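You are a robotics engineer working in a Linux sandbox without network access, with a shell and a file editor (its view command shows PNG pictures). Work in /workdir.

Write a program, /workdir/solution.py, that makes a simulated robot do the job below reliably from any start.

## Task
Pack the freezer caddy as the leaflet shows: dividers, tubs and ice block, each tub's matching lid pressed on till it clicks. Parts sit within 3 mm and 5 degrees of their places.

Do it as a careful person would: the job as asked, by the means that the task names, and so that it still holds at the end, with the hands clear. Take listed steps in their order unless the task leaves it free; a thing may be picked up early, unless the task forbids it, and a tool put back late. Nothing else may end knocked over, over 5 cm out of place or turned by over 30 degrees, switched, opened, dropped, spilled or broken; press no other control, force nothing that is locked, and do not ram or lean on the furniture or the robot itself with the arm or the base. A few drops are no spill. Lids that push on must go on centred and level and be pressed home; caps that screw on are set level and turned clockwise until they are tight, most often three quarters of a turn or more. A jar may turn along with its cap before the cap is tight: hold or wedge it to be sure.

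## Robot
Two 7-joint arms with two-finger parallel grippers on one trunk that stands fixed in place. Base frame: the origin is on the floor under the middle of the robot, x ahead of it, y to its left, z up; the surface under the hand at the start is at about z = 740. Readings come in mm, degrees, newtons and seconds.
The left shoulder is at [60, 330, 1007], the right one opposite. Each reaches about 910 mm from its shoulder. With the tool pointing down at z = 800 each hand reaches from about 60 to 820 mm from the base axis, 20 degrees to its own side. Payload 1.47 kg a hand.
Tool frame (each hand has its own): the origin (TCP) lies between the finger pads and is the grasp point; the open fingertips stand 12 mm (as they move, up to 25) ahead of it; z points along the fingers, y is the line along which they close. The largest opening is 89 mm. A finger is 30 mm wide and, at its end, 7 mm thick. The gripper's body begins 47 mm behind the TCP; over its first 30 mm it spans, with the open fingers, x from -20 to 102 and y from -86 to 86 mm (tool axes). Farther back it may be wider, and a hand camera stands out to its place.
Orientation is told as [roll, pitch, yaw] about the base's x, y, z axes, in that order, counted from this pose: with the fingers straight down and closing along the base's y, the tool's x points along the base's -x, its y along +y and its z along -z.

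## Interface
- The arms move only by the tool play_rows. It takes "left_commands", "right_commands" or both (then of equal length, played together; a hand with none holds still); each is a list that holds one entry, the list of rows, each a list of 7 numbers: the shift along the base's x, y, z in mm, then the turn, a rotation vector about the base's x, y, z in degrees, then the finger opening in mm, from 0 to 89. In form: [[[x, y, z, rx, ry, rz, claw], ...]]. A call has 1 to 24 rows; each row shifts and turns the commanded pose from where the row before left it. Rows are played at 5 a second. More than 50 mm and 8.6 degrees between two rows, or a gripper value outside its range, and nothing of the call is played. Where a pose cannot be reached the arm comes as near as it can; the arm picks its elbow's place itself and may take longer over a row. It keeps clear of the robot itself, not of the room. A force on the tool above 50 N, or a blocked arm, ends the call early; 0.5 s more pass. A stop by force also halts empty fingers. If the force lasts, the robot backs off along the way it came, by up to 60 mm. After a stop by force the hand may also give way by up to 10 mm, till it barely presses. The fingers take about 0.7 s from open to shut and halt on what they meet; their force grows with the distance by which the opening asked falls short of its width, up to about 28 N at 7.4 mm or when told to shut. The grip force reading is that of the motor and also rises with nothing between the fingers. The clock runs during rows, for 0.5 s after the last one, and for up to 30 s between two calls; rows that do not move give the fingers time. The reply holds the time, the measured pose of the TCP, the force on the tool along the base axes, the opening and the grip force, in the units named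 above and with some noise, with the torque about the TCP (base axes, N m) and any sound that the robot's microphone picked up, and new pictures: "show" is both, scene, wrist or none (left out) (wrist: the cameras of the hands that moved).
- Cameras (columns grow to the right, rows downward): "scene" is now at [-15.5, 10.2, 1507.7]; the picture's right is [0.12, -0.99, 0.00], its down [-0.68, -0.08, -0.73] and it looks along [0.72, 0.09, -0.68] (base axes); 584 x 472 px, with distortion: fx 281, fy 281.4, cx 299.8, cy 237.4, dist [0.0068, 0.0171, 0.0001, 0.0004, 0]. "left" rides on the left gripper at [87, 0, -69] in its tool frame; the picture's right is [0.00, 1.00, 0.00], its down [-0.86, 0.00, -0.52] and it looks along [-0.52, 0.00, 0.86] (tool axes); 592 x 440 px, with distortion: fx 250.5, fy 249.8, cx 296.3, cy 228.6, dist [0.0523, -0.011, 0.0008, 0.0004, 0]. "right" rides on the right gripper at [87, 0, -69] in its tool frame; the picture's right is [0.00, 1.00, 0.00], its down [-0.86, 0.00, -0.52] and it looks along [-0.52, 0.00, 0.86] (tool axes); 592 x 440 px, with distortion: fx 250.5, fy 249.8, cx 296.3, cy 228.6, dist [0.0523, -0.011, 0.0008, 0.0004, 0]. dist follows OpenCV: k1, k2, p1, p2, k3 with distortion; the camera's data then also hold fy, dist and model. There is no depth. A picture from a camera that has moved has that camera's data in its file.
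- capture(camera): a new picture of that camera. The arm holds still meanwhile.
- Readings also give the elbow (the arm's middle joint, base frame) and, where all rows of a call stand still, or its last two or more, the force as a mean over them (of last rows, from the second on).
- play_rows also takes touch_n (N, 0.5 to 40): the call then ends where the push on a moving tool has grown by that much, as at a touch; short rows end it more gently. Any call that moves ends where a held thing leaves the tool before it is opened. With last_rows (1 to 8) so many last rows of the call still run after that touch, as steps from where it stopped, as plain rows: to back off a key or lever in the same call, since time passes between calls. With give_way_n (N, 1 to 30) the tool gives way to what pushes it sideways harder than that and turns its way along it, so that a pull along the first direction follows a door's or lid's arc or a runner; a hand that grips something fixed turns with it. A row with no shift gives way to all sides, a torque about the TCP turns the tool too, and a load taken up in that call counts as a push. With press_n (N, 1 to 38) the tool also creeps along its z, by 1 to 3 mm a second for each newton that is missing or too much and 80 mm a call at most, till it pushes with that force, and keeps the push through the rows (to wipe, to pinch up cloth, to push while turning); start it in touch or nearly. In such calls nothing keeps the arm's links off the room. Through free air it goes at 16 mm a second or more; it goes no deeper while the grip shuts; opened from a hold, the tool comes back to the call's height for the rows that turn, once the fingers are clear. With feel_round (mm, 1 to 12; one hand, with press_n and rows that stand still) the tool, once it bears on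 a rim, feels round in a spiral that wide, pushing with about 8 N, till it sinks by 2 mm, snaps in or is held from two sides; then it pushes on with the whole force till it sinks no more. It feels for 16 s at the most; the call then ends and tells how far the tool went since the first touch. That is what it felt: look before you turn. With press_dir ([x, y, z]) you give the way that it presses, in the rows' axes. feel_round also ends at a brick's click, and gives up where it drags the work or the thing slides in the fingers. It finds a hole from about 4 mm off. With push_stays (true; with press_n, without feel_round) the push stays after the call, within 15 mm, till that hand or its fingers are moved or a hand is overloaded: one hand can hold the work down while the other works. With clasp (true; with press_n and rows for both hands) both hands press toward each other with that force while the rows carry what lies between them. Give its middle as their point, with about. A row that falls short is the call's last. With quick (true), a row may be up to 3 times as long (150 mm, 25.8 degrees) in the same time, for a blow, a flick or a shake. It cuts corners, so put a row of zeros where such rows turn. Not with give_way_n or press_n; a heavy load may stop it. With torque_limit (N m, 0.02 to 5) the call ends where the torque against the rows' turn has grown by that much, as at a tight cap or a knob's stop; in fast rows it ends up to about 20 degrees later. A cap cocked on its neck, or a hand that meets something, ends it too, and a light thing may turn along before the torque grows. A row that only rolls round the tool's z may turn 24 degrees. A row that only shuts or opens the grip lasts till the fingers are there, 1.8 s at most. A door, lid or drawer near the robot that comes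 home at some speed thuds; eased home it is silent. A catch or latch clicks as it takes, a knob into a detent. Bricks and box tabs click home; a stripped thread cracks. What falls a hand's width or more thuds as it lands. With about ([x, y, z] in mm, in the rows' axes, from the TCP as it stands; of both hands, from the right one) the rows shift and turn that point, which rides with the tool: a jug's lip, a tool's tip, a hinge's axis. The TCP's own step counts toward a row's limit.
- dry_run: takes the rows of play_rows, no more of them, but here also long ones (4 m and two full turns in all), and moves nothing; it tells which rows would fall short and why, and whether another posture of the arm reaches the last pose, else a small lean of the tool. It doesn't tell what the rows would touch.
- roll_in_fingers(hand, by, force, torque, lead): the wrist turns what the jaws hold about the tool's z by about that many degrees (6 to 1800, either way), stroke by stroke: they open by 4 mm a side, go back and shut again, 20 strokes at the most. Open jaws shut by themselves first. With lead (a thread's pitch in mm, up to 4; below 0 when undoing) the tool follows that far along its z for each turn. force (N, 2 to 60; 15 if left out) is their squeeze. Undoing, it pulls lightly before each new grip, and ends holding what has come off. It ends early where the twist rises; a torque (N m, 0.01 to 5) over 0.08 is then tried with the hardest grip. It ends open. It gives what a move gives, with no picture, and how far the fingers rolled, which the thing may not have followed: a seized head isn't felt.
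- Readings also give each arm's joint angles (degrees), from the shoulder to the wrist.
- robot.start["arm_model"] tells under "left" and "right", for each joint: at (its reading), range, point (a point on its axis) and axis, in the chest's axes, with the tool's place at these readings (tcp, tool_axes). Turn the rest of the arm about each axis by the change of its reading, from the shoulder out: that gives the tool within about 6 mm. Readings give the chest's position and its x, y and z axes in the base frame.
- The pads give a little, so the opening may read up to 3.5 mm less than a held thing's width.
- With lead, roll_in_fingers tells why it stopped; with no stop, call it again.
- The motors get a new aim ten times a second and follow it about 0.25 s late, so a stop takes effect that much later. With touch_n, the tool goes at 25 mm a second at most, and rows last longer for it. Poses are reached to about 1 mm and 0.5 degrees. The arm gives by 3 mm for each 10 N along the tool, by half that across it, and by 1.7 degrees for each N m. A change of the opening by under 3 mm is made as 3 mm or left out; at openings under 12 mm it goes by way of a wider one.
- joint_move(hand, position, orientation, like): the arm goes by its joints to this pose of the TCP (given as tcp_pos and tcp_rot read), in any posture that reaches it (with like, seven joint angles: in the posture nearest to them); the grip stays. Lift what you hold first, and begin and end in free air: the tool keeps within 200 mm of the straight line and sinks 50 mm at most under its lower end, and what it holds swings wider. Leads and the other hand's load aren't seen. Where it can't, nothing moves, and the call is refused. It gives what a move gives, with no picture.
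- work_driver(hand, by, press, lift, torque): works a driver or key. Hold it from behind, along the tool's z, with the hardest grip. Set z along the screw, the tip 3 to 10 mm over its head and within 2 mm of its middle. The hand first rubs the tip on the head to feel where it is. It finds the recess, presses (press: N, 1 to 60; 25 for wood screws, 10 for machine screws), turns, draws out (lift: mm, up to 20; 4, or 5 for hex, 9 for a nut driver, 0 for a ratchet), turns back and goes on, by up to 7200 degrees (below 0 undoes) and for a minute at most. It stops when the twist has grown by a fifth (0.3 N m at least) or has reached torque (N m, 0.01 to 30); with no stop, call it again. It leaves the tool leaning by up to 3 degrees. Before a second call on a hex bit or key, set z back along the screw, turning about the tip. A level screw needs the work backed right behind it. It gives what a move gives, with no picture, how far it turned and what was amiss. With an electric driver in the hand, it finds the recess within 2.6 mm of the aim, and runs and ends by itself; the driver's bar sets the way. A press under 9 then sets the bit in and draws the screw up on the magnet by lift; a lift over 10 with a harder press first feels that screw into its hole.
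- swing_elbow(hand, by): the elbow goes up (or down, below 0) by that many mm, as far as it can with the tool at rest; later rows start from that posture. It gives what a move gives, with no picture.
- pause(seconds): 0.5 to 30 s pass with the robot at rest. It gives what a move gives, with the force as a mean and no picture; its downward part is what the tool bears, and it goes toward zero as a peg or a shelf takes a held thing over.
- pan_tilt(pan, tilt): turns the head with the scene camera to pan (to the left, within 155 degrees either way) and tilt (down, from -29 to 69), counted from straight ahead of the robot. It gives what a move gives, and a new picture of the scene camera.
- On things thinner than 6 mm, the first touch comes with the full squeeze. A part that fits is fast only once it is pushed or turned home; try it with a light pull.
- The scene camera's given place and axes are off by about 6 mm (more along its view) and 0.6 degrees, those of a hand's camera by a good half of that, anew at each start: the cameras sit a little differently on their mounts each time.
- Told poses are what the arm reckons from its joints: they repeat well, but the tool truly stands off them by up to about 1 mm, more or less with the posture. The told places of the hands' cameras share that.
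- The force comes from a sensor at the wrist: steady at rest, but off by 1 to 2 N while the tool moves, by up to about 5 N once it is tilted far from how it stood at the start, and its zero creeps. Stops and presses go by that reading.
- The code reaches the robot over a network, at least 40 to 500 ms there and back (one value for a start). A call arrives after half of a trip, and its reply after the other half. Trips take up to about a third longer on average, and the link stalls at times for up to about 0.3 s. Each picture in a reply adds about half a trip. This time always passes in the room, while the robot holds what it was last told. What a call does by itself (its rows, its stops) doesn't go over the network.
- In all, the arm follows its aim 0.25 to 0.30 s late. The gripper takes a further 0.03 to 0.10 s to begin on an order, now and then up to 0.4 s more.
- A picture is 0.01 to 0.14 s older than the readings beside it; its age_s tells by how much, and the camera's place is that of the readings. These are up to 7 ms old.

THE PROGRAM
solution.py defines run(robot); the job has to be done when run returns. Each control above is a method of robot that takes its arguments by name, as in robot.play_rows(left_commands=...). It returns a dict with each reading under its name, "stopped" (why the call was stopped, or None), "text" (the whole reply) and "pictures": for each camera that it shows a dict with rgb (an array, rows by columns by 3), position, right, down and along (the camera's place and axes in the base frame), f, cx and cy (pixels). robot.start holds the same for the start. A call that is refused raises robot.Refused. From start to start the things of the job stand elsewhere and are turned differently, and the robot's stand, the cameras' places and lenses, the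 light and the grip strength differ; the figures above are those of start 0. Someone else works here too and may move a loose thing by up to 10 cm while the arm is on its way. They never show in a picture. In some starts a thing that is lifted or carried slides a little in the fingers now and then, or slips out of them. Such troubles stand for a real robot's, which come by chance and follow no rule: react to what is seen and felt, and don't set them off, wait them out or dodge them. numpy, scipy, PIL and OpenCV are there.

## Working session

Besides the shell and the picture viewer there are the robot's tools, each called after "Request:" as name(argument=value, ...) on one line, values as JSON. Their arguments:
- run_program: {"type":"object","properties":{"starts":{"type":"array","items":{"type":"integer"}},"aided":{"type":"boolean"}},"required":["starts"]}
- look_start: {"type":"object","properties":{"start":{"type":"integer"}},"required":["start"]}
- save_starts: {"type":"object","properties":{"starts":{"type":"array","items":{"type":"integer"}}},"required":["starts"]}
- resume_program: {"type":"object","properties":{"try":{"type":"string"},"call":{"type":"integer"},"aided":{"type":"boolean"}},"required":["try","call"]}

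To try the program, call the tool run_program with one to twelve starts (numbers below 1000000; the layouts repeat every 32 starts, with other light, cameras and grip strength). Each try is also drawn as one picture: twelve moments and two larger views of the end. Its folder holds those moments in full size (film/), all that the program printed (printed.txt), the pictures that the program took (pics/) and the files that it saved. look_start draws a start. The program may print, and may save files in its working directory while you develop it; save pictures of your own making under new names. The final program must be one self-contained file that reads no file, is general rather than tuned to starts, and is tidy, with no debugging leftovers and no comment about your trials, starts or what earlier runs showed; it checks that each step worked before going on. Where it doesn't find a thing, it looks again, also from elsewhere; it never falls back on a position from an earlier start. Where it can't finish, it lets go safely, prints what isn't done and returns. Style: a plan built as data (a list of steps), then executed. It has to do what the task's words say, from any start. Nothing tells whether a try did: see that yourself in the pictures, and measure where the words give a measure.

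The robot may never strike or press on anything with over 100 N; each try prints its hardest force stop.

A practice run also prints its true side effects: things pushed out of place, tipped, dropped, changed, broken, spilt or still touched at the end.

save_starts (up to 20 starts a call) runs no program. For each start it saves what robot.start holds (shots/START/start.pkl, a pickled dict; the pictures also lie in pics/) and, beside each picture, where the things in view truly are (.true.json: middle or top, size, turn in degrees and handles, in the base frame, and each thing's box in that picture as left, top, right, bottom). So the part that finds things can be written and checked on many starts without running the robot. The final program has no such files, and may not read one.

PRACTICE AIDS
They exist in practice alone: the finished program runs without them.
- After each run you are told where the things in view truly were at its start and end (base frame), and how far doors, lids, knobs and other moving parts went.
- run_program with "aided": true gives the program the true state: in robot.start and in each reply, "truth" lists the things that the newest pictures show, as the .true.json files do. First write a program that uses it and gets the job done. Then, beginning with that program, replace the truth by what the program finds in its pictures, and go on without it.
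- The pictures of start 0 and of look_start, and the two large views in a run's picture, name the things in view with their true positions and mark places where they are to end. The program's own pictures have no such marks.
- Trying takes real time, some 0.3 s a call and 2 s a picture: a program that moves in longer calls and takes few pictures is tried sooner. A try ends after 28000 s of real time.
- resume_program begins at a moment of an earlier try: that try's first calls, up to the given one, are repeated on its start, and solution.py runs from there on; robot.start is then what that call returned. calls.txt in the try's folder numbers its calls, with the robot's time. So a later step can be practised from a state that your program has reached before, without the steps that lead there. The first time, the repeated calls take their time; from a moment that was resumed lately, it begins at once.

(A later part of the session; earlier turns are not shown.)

```bash
cd /workdir && ls && wc -l src/*.py
```

```text
L.py
base0.py
build.py
cal0.py
dev.py
div.pkl
drops.pkl
elbow.py
ev.py
exp1.py
exp2.py
exp3.py
exp4.py
exp5.py
exp6.py
exp7.py
exp8.py
fit_divider.pkl
fit_ice.pkl
fit_lid.pkl
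fit_tub.pkl
fix0.pkl
hook.py
kin.py
m1.py
m10.py
m11.py
m12.py
m13.py
m14.py
m15.py
m16.py
m17.py
m18.py
m19.py
m2.py
m20.py
m21.py
m3.py
m4.py
m4a.txt
m4b.txt
m5.py
m6.py
m7.py
m8.py
m9.py
pics
prog.py
r.sh
runs
s.sh
shots
slides.py
solution.py
src
src_v1
src_v2
st.py
start0
sub.py
t1.py
t1.txt
t2.py
t3.py
t4.py
tools.py
view
vis0.py
  134 src/a_geometry.py
  283 src/b_vision.py
  146 src/c_things.py
  139 src/c_ways.py
  241 src/d_arm.py
  113 src/e_grips.py
  116 src/e_pinches.py
  459 src/f_packer.py
   40 src/g_plan.py
   64 src/shim.py
 1735 total
```

```bash
cd /workdir && cat src/a_geometry.py src/b_vision.py src/c_things.py
```

```text
"""Packs the freezer caddy as its leaflet shows: dividers, tubs, lids and ice block.

Lengths are in mm, angles in degrees and forces in N.
"""
import itertools
from collections import Counter
from contextlib import suppress
from dataclasses import dataclass
from functools import lru_cache

import cv2
import numpy as np
from scipy.optimize import least_squares, minimize
from scipy.spatial import cKDTree
from scipy.spatial.transform import Rotation

# ---------------------------------------------------------------- geometry

X, Y, Z = np.eye(3)
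NOTHING = np.zeros((0, 3))
FINGERS_DOWN = np.diag([-1.0, 1.0, -1.0])
CAMERA_IN_TOOL = np.array([87.0, 0.0, -69.0])
CAMERA_TILT = 31.0              # tilt of the tool at which its camera looks straight down
TABLE = 740.0
FLOOR = TABLE + 4.0             # inside the trays, the rack and the caddy
CLEAR = TABLE + 78.0            # above everything that stands on the table
HIGH = TABLE + 145.0            # also above what may have fallen onto the caddy


class Trouble(Exception):
    """A step did not go as it should."""


class FellShort(Trouble):
    """An arm did not get to the pose that it was sent to."""


def turn(vector):
    """The matrix of a rotation vector."""
    return cv2.Rodrigues(np.radians(np.asarray(vector, float)))[0]


def turn_vector(matrix):
    return Rotation.from_matrix(matrix).as_rotvec(degrees=True)


def unit(v):
    return v / np.maximum(np.linalg.norm(v, axis=-1, keepdims=True), 1e-9)


def wrap(angle, period=360.0):
    return (angle + period / 2) % period - period / 2


def heading(v):
    return float(np.degrees(np.arctan2(v[1], v[0])))


def lean(direction):
    """The angle between a direction and straight up."""
    return float(np.degrees(np.arccos(np.clip(direction[2], -1, 1))))


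def flat_distance(a, b):
    return float(np.hypot(a[0] - b[0], a[1] - b[1]))


class Pose:
    """A frame: its origin p and its axes, the columns of R."""

    def __init__(self, p=(0, 0, 0), R=np.eye(3)):
        self.p, self.R = np.array(p, float), np.array(R, float)

    def __matmul__(self, other):
        return Pose(self.world(other.p), self.R @ other.R)

    def inverse(self):
        return Pose(-self.p @ self.R, self.R.T)

    def world(self, points):
        return np.asarray(points, float) @ self.R.T + self.p

    def local(self, points):
        return (np.asarray(points, float) - self.p) @ self.R

    def shifted(self, by):
        return Pose(self.p + by, self.R)

    def nudged(self, x):
        """Shifted by x[:3] and turned by x[3:], both in its own axes."""
        return self @ Pose(x[:3], turn(x[3:]))

    @property
    def yaw(self):
        return heading(self.R[:, 0])


def upright(p, yaw=0.0):
    return Pose(p, turn(Z * yaw))


def tool_axes(yaw, tilt=0.0):
    """Fingers down, turned by yaw, with the camera's side raised by tilt."""
    return turn(Z * yaw) @ turn(Y * tilt) @ FINGERS_DOWN


def camera_over(point, yaw, tilt=CAMERA_TILT):
    """The tool pose that brings the hand's camera to this point."""
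    R = tool_axes(yaw, tilt)
    return Pose(point - R @ CAMERA_IN_TOOL, R)


def fingertip(gap):
    """How far the fingertips stand ahead of the TCP; they ride on 55 mm links."""
    return float(np.sqrt(55.0 ** 2 - (gap / 2 - 9.0) ** 2) - 29.75)


def corners(xs, ys, zs):
    return np.array(list(itertools.product(xs, ys, zs)), float)


def circle(radius, z=0.0, count=24):
    a = np.arange(count) * 2 * np.pi / count
    return np.c_[radius * np.cos(a), radius * np.sin(a), np.full(count, float(z))]


def gripper_hulls(gap):
    """Convex pieces of the gripper, in the tool frame."""
    tip, half = fingertip(gap), gap / 2
    finger = [corners((-15, 15), (half, half + 7), (tip, tip - 39)),
              corners((-9, 9), (half, half + 13), (tip - 7, tip - 40)),
              np.r_[corners((-15, 15), (half + 3, half + 18), (tip - 37,)),
                    corners((-15, 15), (14, half + 48), (tip - 72,))]]
    return finger + [hull * (1, -1, 1) for hull in finger] + [corners((-24, 24), (-50, 50), (-43, -80))]


# ---------------------------------------------------------------- pictures

HUES = {"red": (5, 17), "yellow": (42, 13), "green": (103, 34), "teal": (184, 19), "blue": (215, 13)}


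class View:
    """A picture of a hand's camera, with the camera's corrected place."""

    def __init__(self, picture, tool, gap, mount=np.zeros(6), white=np.ones(3)):
        self.rgb = picture["rgb"].astype(np.float32) / np.float32(white)
        self.K = np.array([[picture["f"], 0, picture["cx"]],
                           [0, picture.get("fy", picture["f"]), picture["cy"]], [0, 0, 1.0]])
        self.dist = np.array(picture.get("dist", np.zeros(5)), float)
        u, _, vt = np.linalg.svd(np.c_[picture["right"], picture["down"], picture["along"]])
        self.told = Pose(picture["position"], u @ vt)
        self.tool, self.gap = tool, gap
        self.maps = {}
        self.remount(mount)

    def remount(self, mount):
        self.camera = self.told.nudged(mount)
        self.free = np.zeros(self.rgb.shape[:2], np.uint8)
        self.free[3:-3, 3:-3] = 1
        self.free = self.without([self.tool.world(hull) for hull in gripper_hulls(self.gap)])

    def without(self, hulls):
        """The mask of usable pixels, less those that the convex hulls cover."""
        covered = np.zeros_like(self.free)
        for hull in hulls:
            cv2.fillConvexPoly(covered, cv2.convexHull(np.int32(np.round(self.project(hull)))), 1)
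        return self.free & (1 - cv2.dilate(covered, np.ones((7, 7), np.uint8)))

    def project(self, points):
        q = self.camera.local(points)
        xy = q[..., :2] / np.maximum(q[..., 2:], 1e-3)
        k1, k2, p1, p2, k3 = self.dist
        r = np.minimum((xy * xy).sum(-1), 3.0)
        x, y = np.clip(xy[..., 0], -20, 20), np.clip(xy[..., 1], -20, 20)
        gain = 1 + r * (k1 + r * (k2 + r * k3))
        return np.stack([self.K[0, 0] * (x * gain + 2 * p1 * x * y + p2 * (r + 2 * x * x)) + self.K[0, 2],
                         self.K[1, 1] * (y * gain + 2 * p2 * x * y + p1 * (r + 2 * y * y)) + self.K[1, 2]], -1)

    def sees(self, points):
        return bool(sample(self.free, self.project(points)).all())

    def channel(self, name):
        """A map in which things of that colour stand out; "white" is brightness."""
        if name not in self.maps:
            r, g, b = cv2.split(cv2.GaussianBlur(self.rgb, (0, 0), 0.7))
            self.maps[name] = {"red": lambda: r - (g + b) / 2, "yellow": lambda: (r + g) / 2 - b,
                               "green": lambda: 1.5 * (g - 0.35 * r - 0.65 * b),
                               "teal": lambda: np.minimum(g, b) - r, "blue": lambda: b - (r + g) / 2,
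                               "white": lambda: 80 * np.log((r + g + b) / 3 + 20)}[name]()
        return self.maps[name]

    def coloured(self, name):
        """How surely each pixel has that colour, from 0 to 1."""
        if "hsv" not in self.maps:
            self.maps["hsv"] = cv2.cvtColor(cv2.GaussianBlur(self.rgb, (0, 0), 1.0), cv2.COLOR_RGB2HSV)
        hue, saturation, value = cv2.split(self.maps["hsv"])
        middle, width = HUES[name]
        least = {"green": 0.1, "teal": 0.2}.get(name, 0.3)
        return (np.clip((width - np.abs(wrap(hue - middle))) / 4 + 0.5, 0, 1)
                * np.clip((saturation * value / (value + 5) - least) / 0.15, 0, 1)).astype(np.float32)

    def tinted(self, name):
        """How surely each pixel has at least a tint of that colour, as food has behind a tub's wall."""
        r, g, b = cv2.split(np.log(cv2.GaussianBlur(self.rgb, (0, 0), 1.2) + 12))
        green, warm = (tint - np.median(tint) for tint in (g - (r + b) / 2, r - b))
        tests = {"red": (-green - 0.055, warm / 4 + 0.02),
                 "yellow": (warm / 5 - 0.055, green + 0.01, warm / 2 - green),
                 "green": (green - 0.045, green - np.abs(warm) / 2 + 0.01)}[name]
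        return np.clip(np.min(tests, 0) / 0.04 + 0.5, 0, 1)

    def bright_lines(self):
        """How surely each pixel lies on a thin bright line, from 0 to 1."""
        lines = cv2.morphologyEx(self.channel("white"), cv2.MORPH_TOPHAT, np.ones((9, 9), np.uint8))
        return np.clip((lines - 2) / 8, 0, 1)


def sample(image, pixels):
    pixels = np.asarray(pixels, np.float32)
    if pixels.ndim == 2:
        return sample(image, pixels[None])[0]
    return cv2.remap(image, pixels[..., 0], pixels[..., 1], cv2.INTER_LINEAR)


class Grid:
    """A level raster, on which pictures are laid out as seen from above."""

    def __init__(self, middle, reach, step):
        self.step, self.low = step, np.asarray(middle[:2], float) - reach
        self.xy = self.low + np.stack(np.meshgrid(*[np.arange(0, 2 * r, step) for r in np.broadcast_to(reach, 2)]), -1)

    def lay(self, view, image, z):
        """The image on the plane at height z, and where on that plane the view sees."""
        pixels = view.project(np.dstack([self.xy, np.full(self.xy.shape[:2], z)]))
        return sample(image, pixels), sample(view.free, pixels) > 0

    def point(self, column, row, z):
        return np.r_[self.low + self.step * np.array([column, row]), z]


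# ---------------------------------------------------------------- camera mounts

def texture_matches(views, half=14, search=10):
    """Pairs of views with the rays in which both see the same patches of the table."""
    grid = Grid(np.mean([view.tool.p for view in views], 0), 280, 1.2)
    layers = []
    for view in views:
        layer, seen = grid.lay(view, view.channel("white"), TABLE)
        inner = cv2.erode(np.uint8(seen), np.ones((2 * (half + search) + 1,) * 2, np.uint8), borderValue=0)
        layers.append((cv2.GaussianBlur(layer, (0, 0), 1.0) - cv2.GaussianBlur(layer, (0, 0), 6), inner > 0))
    matches, wide = [], half + search
    for a, b in itertools.combinations(range(len(views)), 2):
        pairs = []
        for i, j in 20 * np.argwhere((layers[a][1] & layers[b][1])[::20, ::20]):
            patch = layers[a][0][i - half:i + half + 1, j - half:j + half + 1]
            if patch.std() < 0.5:
                continue
            score = cv2.matchTemplate(layers[b][0][i - wide:i + wide + 1, j - wide:j + wide + 1],
                                      patch, cv2.TM_CCOEFF_NORMED)
            _, best, _, (column, row) = cv2.minMaxLoc(score)
            if best < 0.8 or not 0 < min(column, row) <= max(column, row) < 2 * search:
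                continue
            w = score[row - 1:row + 2, column - 1:column + 2]
            cross = (w[0, 0] + w[2, 2] - w[0, 2] - w[2, 0]) / 4
            bend = np.array([[w[1, 0] - 2 * best + w[1, 2], cross], [cross, w[0, 1] - 2 * best + w[2, 1]]])
            if np.linalg.eigvalsh(bend)[1] < -0.02:
                fine = np.linalg.solve(bend, [(w[1, 0] - w[1, 2]) / 2, (w[0, 1] - w[2, 1]) / 2])
                pairs.append((grid.point(j, i, TABLE),
                              grid.point(j + column - search + fine[0], i + row - search + fine[1], TABLE)))
        if pairs:
            here, there = np.array(pairs).transpose(1, 0, 2)
            matches.append((a, b, views[a].camera.local(here), views[b].camera.local(there)))
    return matches


def find_mount(views):
    """How the camera truly sits on the hand: the correction with which all views agree on the table."""
    def on_table(camera, rays):
        d = rays @ camera.R.T
        return camera.p[:2] + d[:, :2] * (TABLE - camera.p[2]) / d[:, 2:]

    def misses(x):
        cameras = [view.told.nudged(x) for view in views]
        return np.concatenate([(on_table(cameras[a], here) - on_table(cameras[b], there)).ravel()
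                               for a, b, here, there in matches] + [x / (8, 8, 12, 1, 1, 1)])

    mount = np.zeros(6)
    for scale in (1.5, 0.5):
        matches = texture_matches(views)
        if len(matches) < len(views):
            return None
        mount = least_squares(misses, mount, loss="cauchy", f_scale=scale).x
        for view in views:
            view.remount(mount)
    return mount if np.median(np.abs(misses(mount))) < 0.7 else None


# ---------------------------------------------------------------- outlines

@dataclass
class Edges:
    """Points on a thing's rounded edges, each between two faces with the normals side and top."""
    points: np.ndarray
    along: np.ndarray
    side: np.ndarray
    top: np.ndarray
    rounding: float
    colour: str
    window: tuple = ()          # the radius and height of a level disc that the points must be seen against

    def outline(self, eye):
        """The points that are on the outline as seen from eye, and their outward normals."""
        out = unit(np.cross(self.along, eye - self.points))
        out *= np.sign((out * (self.side + self.top)).sum(1))[:, None]
        on = ((out * self.side).sum(1) >= 0) & ((out * self.top).sum(1) >= -0.02)
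        if self.window:
            rays = self.points - eye
            on &= np.hypot(*(eye + rays * (self.window[1] - eye[2]) / rays[:, 2:]).T[:2]) < self.window[0]
        inner = self.points - self.rounding * (self.side + self.top)
        return (inner + self.rounding * out)[on], self.along[on], out[on]


def box_edges(size, rounding, colour, pitch, margin=4.0, top_only=False):
    """The edges of a box that stands on the origin."""
    half, rows = np.array(size) / 2, []
    for k, (i, j) in enumerate(((1, 2), (0, 2), (0, 1))):
        reach = max(half[k] - margin, 0.0)
        for t, si, sj in itertools.product(np.linspace(-reach, reach, int(2 * reach / pitch) + 1), (-1, 1), (-1, 1)):
            if not top_only or (j == 2 and sj > 0):
                along, side, top = np.eye(3)[k], si * np.eye(3)[i], sj * np.eye(3)[j]
                rows.append((t * along + (side + top) * half + Z * half[2], along, side, top))
    return Edges(*np.array(rows).transpose(1, 0, 2), rounding, colour)


def ring_edges(radius, levels, rounding, colour, window=(), count=64):
    """Level circles round the origin; each level is (z, 1 for a top edge, -1 for a foot, 0 for a bare disc)."""
    side = np.tile(circle(1, 0, count), (len(levels), 1))
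    z, facing = np.repeat(np.array(levels, float), count, 0).T
    return Edges(radius * side + np.outer(z, Z), np.cross(Z, side), side, np.outer(facing, Z), rounding, colour, window)


@dataclass
class Fit:
    pose: Pose
    support: float              # the share of the outline in sight that lies on an edge
    count: int                  # the number of points on an edge
    witnesses: int              # the number of views that have a fair share of them
    change: np.ndarray          # the shift and turn from the guess
    doubt: np.ndarray           # how far these may be off

    def __bool__(self):
        return self.support > 0.55 and self.count > 15


def edge_points(view, free, edges, pose, reach):
    """Searches the picture across the outline; gives the edges found and the number of points in sight."""
    points, along, out = edges.outline(pose.local(view.camera.p))
    if not len(points):
        return None, 0
    pixels = view.project(pose.world(points))
    tangent = unit(view.project(pose.world(points + 0.2 * along)) - pixels)
    normal = tangent[:, ::-1] * (1, -1)
    scale = ((view.project(pose.world(points + 0.2 * out)) - pixels) * normal).sum(1) / 0.2
    normal *= np.sign(scale)[:, None]
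    seen = sample(free, pixels) > 0
    if not seen.any():
        return None, 0
    points, pixels, tangent, normal = points[seen], pixels[seen], tangent[seen], normal[seen]
    span = max(reach * np.median(np.abs(scale[seen])), 2.0)
    steps = np.arange(-np.ceil(span) - 1, np.ceil(span) + 1.1, 0.5)
    line = pixels[:, None] + normal[:, None] * steps[:, None]
    profile = sum(sample(view.channel(edges.colour), line + k * tangent[:, None]) for k in (-1.5, 0, 1.5)) / 3
    fall = (profile[:, :-4] - profile[:, 4:]) / 2 * (sample(free, line)[:, 2:-2] > 0)
    steps, rows = steps[2:-2], np.arange(len(points))
    best = np.clip((fall * np.exp(-0.5 * (steps / span) ** 2)).argmax(1), 1, len(steps) - 2)
    for _ in range(3):
        best = np.clip(best + np.argmax([fall[rows, best + k] for k in (-1, 0, 1)], 0) - 1, 1, len(steps) - 2)
    before, peak, after = (fall[rows, best + k] for k in (-1, 0, 1))
    good = (peak > max(1.5, 0.2 * np.percentile(peak, 75))) & (peak >= before) & (peak >= after)
    offset = steps[best] + 0.25 * (before - after) / np.minimum(before - 2 * peak + after, -1e-6)
    return (view, points[good], (pixels + normal * offset[:, None])[good], normal[good]), len(points)


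def fit_outline(views, shape, guess, freedom, reaches=(6, 3, 1.5), hiding=(), axes=None):
    """Moves a shape (a list of Edges) from the guess till its outline lies on the edges in the views.

    freedom tells how far the guess may be off along and about the axes (its own, if none are given).
    hiding lists the hulls of things that stand in front.
    """
    freedom, axes = np.array(freedom, float), axes or guess
    basis, offset = np.diag(freedom)[:, freedom > 0], axes.inverse() @ guess
    masks = [view.without(hiding) for view in views]

    def moved(x):
        return axes.nudged(basis @ x) @ offset

    def misses(x):
        pose = moved(x)
        return np.concatenate([((view.project(pose.world(points)) - pixels) * normal).sum(1)
                               for view, points, pixels, normal in found])

    x = np.zeros(basis.shape[1])
    for reach in reaches:
        results = [edge_points(view, mask, edges, moved(x), reach)
                   for view, mask in zip(views, masks) for edges in shape]
        found = [result for result, count in results if count and len(result[1])]
        if sum(len(result[1]) for result in found) < 8:
            return Fit(guess, 0.0, 0, 0, 0 * freedom, freedom)
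        for _ in range(5):
            miss = misses(x)
            slope = np.array([misses(x + 1e-3 * e) - miss for e in np.eye(len(x))]).T / 1e-3
            weight = 1 / (1 + (miss / max(0.5, 1.5 * np.median(np.abs(miss)))) ** 2)
            stiffness = slope.T @ (slope * weight[:, None]) + np.eye(len(x))
            x = x - np.linalg.solve(stiffness, slope.T @ (weight * miss) + x)
    hits = Counter(itertools.compress([view for view, points, _, _ in found for _ in points], np.abs(misses(x)) < 1.2))
    count = sum(hits.values())
    doubt = np.sqrt(np.diag(basis @ np.linalg.inv(stiffness) @ basis.T))
    return Fit(moved(x), count / sum(n for _, n in results), count, sum(n > 15 for n in hits.values()), basis @ x, doubt)


# ---------------------------------------------------------------- things

@dataclass(eq=False)
class Kind:
    """A sort of thing. Its origin is the middle of its foot, and its length lies along x."""
    name: str
    size: tuple
    corner: float = 0.0         # the radius of its corners, seen from above
    period: float = 180.0       # the turn after which it looks the same; 0 if it is round
    wall: float = 0.0           # the thickness of its wall, if it is open above
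    colour: str = "white"
    levels: tuple = ()          # heights at which its colour fills its outline
    shape: tuple = ()

    def distance(self, points):
        """How far points in its frame lie outside it, seen from above."""
        q = np.abs(points[..., :2]) - np.array(self.size[:2]) / 2 + self.corner
        outside = np.linalg.norm(np.maximum(q, 0), axis=-1) + np.minimum(q.max(-1), 0) - self.corner
        return np.maximum(outside, -outside - self.wall) if self.wall else outside

    def hull(self):
        length, width, height = self.size
        if self.period:
            return corners((-length / 2, length / 2), (-width / 2, width / 2), (0, height))
        return np.r_[circle(length / 2), circle(length / 2, height)]


@dataclass(eq=False)
class Thing:
    kind: Kind
    pose: Pose

    def hull(self):
        return self.pose.world(self.kind.hull())

    def distance(self, points):
        """How far points lie outside it."""
        local, half = self.pose.local(points), self.kind.size[2] / 2
        return np.maximum(self.kind.distance(local), np.abs(local[..., 2] - half) - half)

    @property
    def standing(self):
        """Whether it stands upright on the table or on a floor, as it did at first."""
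        return lean(self.pose.R[:, 2]) < 0.1 and self.pose.p[2] < FLOOR + 0.1


def divider(name, length, notches=()):
    """A plate on edge. Its ends and the dark notches in its top edge tell where it lies lengthwise."""
    ends = [(-length / 2, -1), (length / 2, 1)] + [(x - 3.5 * side, side) for x in notches for side in (-1, 1)]
    marks = [((x, y, 36), Y, side * X, 0 * Z) for x, side in ends for y in (-0.9, -0.3, 0.3, 0.9)]
    return Kind(name, (length, 4, 36), colour="teal", levels=(13, 23, 33),
                shape=(box_edges((length, 4, 36), 0.3, "teal", 4, 5, top_only=True),
                       Edges(*np.array(marks).transpose(1, 0, 2), 0, "teal")))


def rim_edges():
    """Both edges of the caddy's rim, which is brighter than what lies beside it."""
    outer, inner = (box_edges((288 - less, 148 - less, 36), 0, "white", 4, 5, top_only=True) for less in (0, 8))
    outer.top = inner.top = np.zeros(3)
    inner.side = -inner.side
    return outer, inner


def food_edges(colour):
    """The food in a tub shows its colour where it is seen through the tub's mouth."""
    (r0, z0), (r1, z1) = (25.8, 44.5), (26.4, 56.0)
    return ring_edges(r0, [(z0, 0)], 0, colour, (r1, z1)), ring_edges(r1, [(z1, 0)], 0, colour, (r0, z0))


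FOODS = {"tomato": "red", "broth": "yellow", "spinach": "green"}
TUBS = {food: Kind(f"{food} tub", (54, 54, 56), 27, 0, colour=colour, levels=(44.5,), shape=food_edges(colour))
        for food, colour in FOODS.items()}
LIDS = {food: Kind(f"{colour} lid", (60, 60, 12), 30, 0, colour=colour, levels=(12,),
                   shape=(ring_edges(29.5, [(12, 1), (0, -1)], 1.5, colour),)) for food, colour in FOODS.items()}
LONG, SHORT = DIVIDERS = divider("long divider", 279, (-70, 0, 70)), divider("short divider", 139)
CLOSED = {food: Kind(f"closed {food} tub", (60, 60, 60), 30, 0, colour=colour, levels=(60,),
                     shape=(ring_edges(29.5, [(60, 1), (48, -1)], 1.5, colour),)) for food, colour in FOODS.items()}
ICE = Kind("ice block", (56, 56, 65), 7, 90, colour="blue", levels=(54,),
           shape=(box_edges((56, 56, 56), 7, "blue", 3, 9, top_only=True), box_edges((56, 56, 56), 7, "blue", 6, 9)))
CADDY = Kind("caddy", (288, 148, 36), wall=4, shape=rim_edges())
PARTS = [LONG, SHORT, ICE, *TUBS.values(), *LIDS.values()]


def refit(views, thing, within, hiding=(), rise=1):
    """Fits a thing that stands level within so many mm of where it is thought to be."""
    kind = thing.kind
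    freedom = (within, within, rise, 0, 0, 100 * within / kind.size[0] if kind.period else 0)
    return fit_outline(views, kind.shape, thing.pose, freedom, (1.5 * within, 3, 1.5), hiding)


def laid_out(views, images, heights):
    """A grid over the table, and on it each view's image: its least over the heights, masked where unseen."""
    grid, layers = Grid((600, np.mean([view.camera.p[1] for view in views])), (340, 520), 2.0), []
    for view, image in zip(views, images):
        layer, seen = zip(*[grid.lay(view, image, z) for z in heights])
        layers.append(np.ma.array(np.min(layer, 0), mask=~np.all(seen, 0)))
    return grid, np.ma.stack(layers)


def blobs(grid, mask, z):
    """The pose, length and width of each patch of the mask."""
    for contour in cv2.findContours(np.uint8(mask), cv2.RETR_EXTERNAL, cv2.CHAIN_APPROX_NONE)[0]:
        middle, sides, yaw = cv2.minAreaRect(contour)
        yield (upright(grid.point(*middle, z), yaw + 90 * (sides[1] > sides[0])),
               grid.step * (np.sort(sides)[::-1] + 1))


def find_caddy(views, hiding=()):
    """Searches the table for the bright line of the caddy's rim."""
    grid, layers = laid_out(views, [view.bright_lines() for view in views], [TABLE + CADDY.size[2]])
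    layer, best = np.float32(layers.mean(0).filled(0)), (0.0, None)
    offsets = Grid((0, 0), 172, grid.step).xy
    for yaw in np.arange(0, 180, 2.0):
        apart = CADDY.distance(offsets @ turn(Z * yaw)[:2, :2])
        rim, beside = np.clip(0.5 - apart / 2, 0, 1), np.abs(apart - 7) < 2
        score = cv2.filter2D(layer, -1, rim / rim.sum() - beside / beside.sum(), borderType=cv2.BORDER_CONSTANT)
        _, top, _, place = cv2.minMaxLoc(score)
        if top > best[0]:
            best = (top, upright(grid.point(*place, TABLE), yaw))
    return best[1] and refit(views, Thing(CADDY, best[1]), 4, hiding)


def find_parts(views):
    """The parts that two views or more agree on, by their colour, size and height; each with how well it fits."""
    found = []
    for kind in PARTS:
        filled = [cv2.morphologyEx(view.coloured(kind.colour), cv2.MORPH_CLOSE, np.ones((5, 5))) for view in views]
        grid, layers = laid_out(views, filled, FLOOR + np.array(kind.levels))
        for guess, size in [blob for layer in (layers.min(0), *layers) for blob in blobs(grid, layer.filled(0) > 0.4, FLOOR)]:
            known = any(thing.kind is kind and thing.distance(guess.p) < 4 for _, thing in found)
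            if np.all(np.abs(size - kind.size[:2]) < 14) and not known:
                fit = refit(views, Thing(kind, guess), 4)
                if fit.support > 0.7 and fit.witnesses > 1 and abs(fit.pose.p[2] - FLOOR) < 8:
                    found.append((fit.support, Thing(kind, upright([*fit.pose.p[:2], FLOOR], fit.pose.yaw))))
    return found


def find_trays(views):
    """The dark trays, whose rims are in the fingers' way."""
    grid, layers = laid_out(views, [view.channel("white") - np.percentile(view.channel("white"), 75) for view in views],
                            [FLOOR + 5])
    dark = cv2.morphologyEx(np.uint8(layers.mean(0).filled(0) < -48), cv2.MORPH_OPEN, np.ones((3, 3), np.uint8))
    return [Thing(Kind("tray", (*size, 11), 10, wall=9), pose) for pose, size in blobs(grid, dark, TABLE)
            if 200 < size[1] <= size[0] < 350]
```

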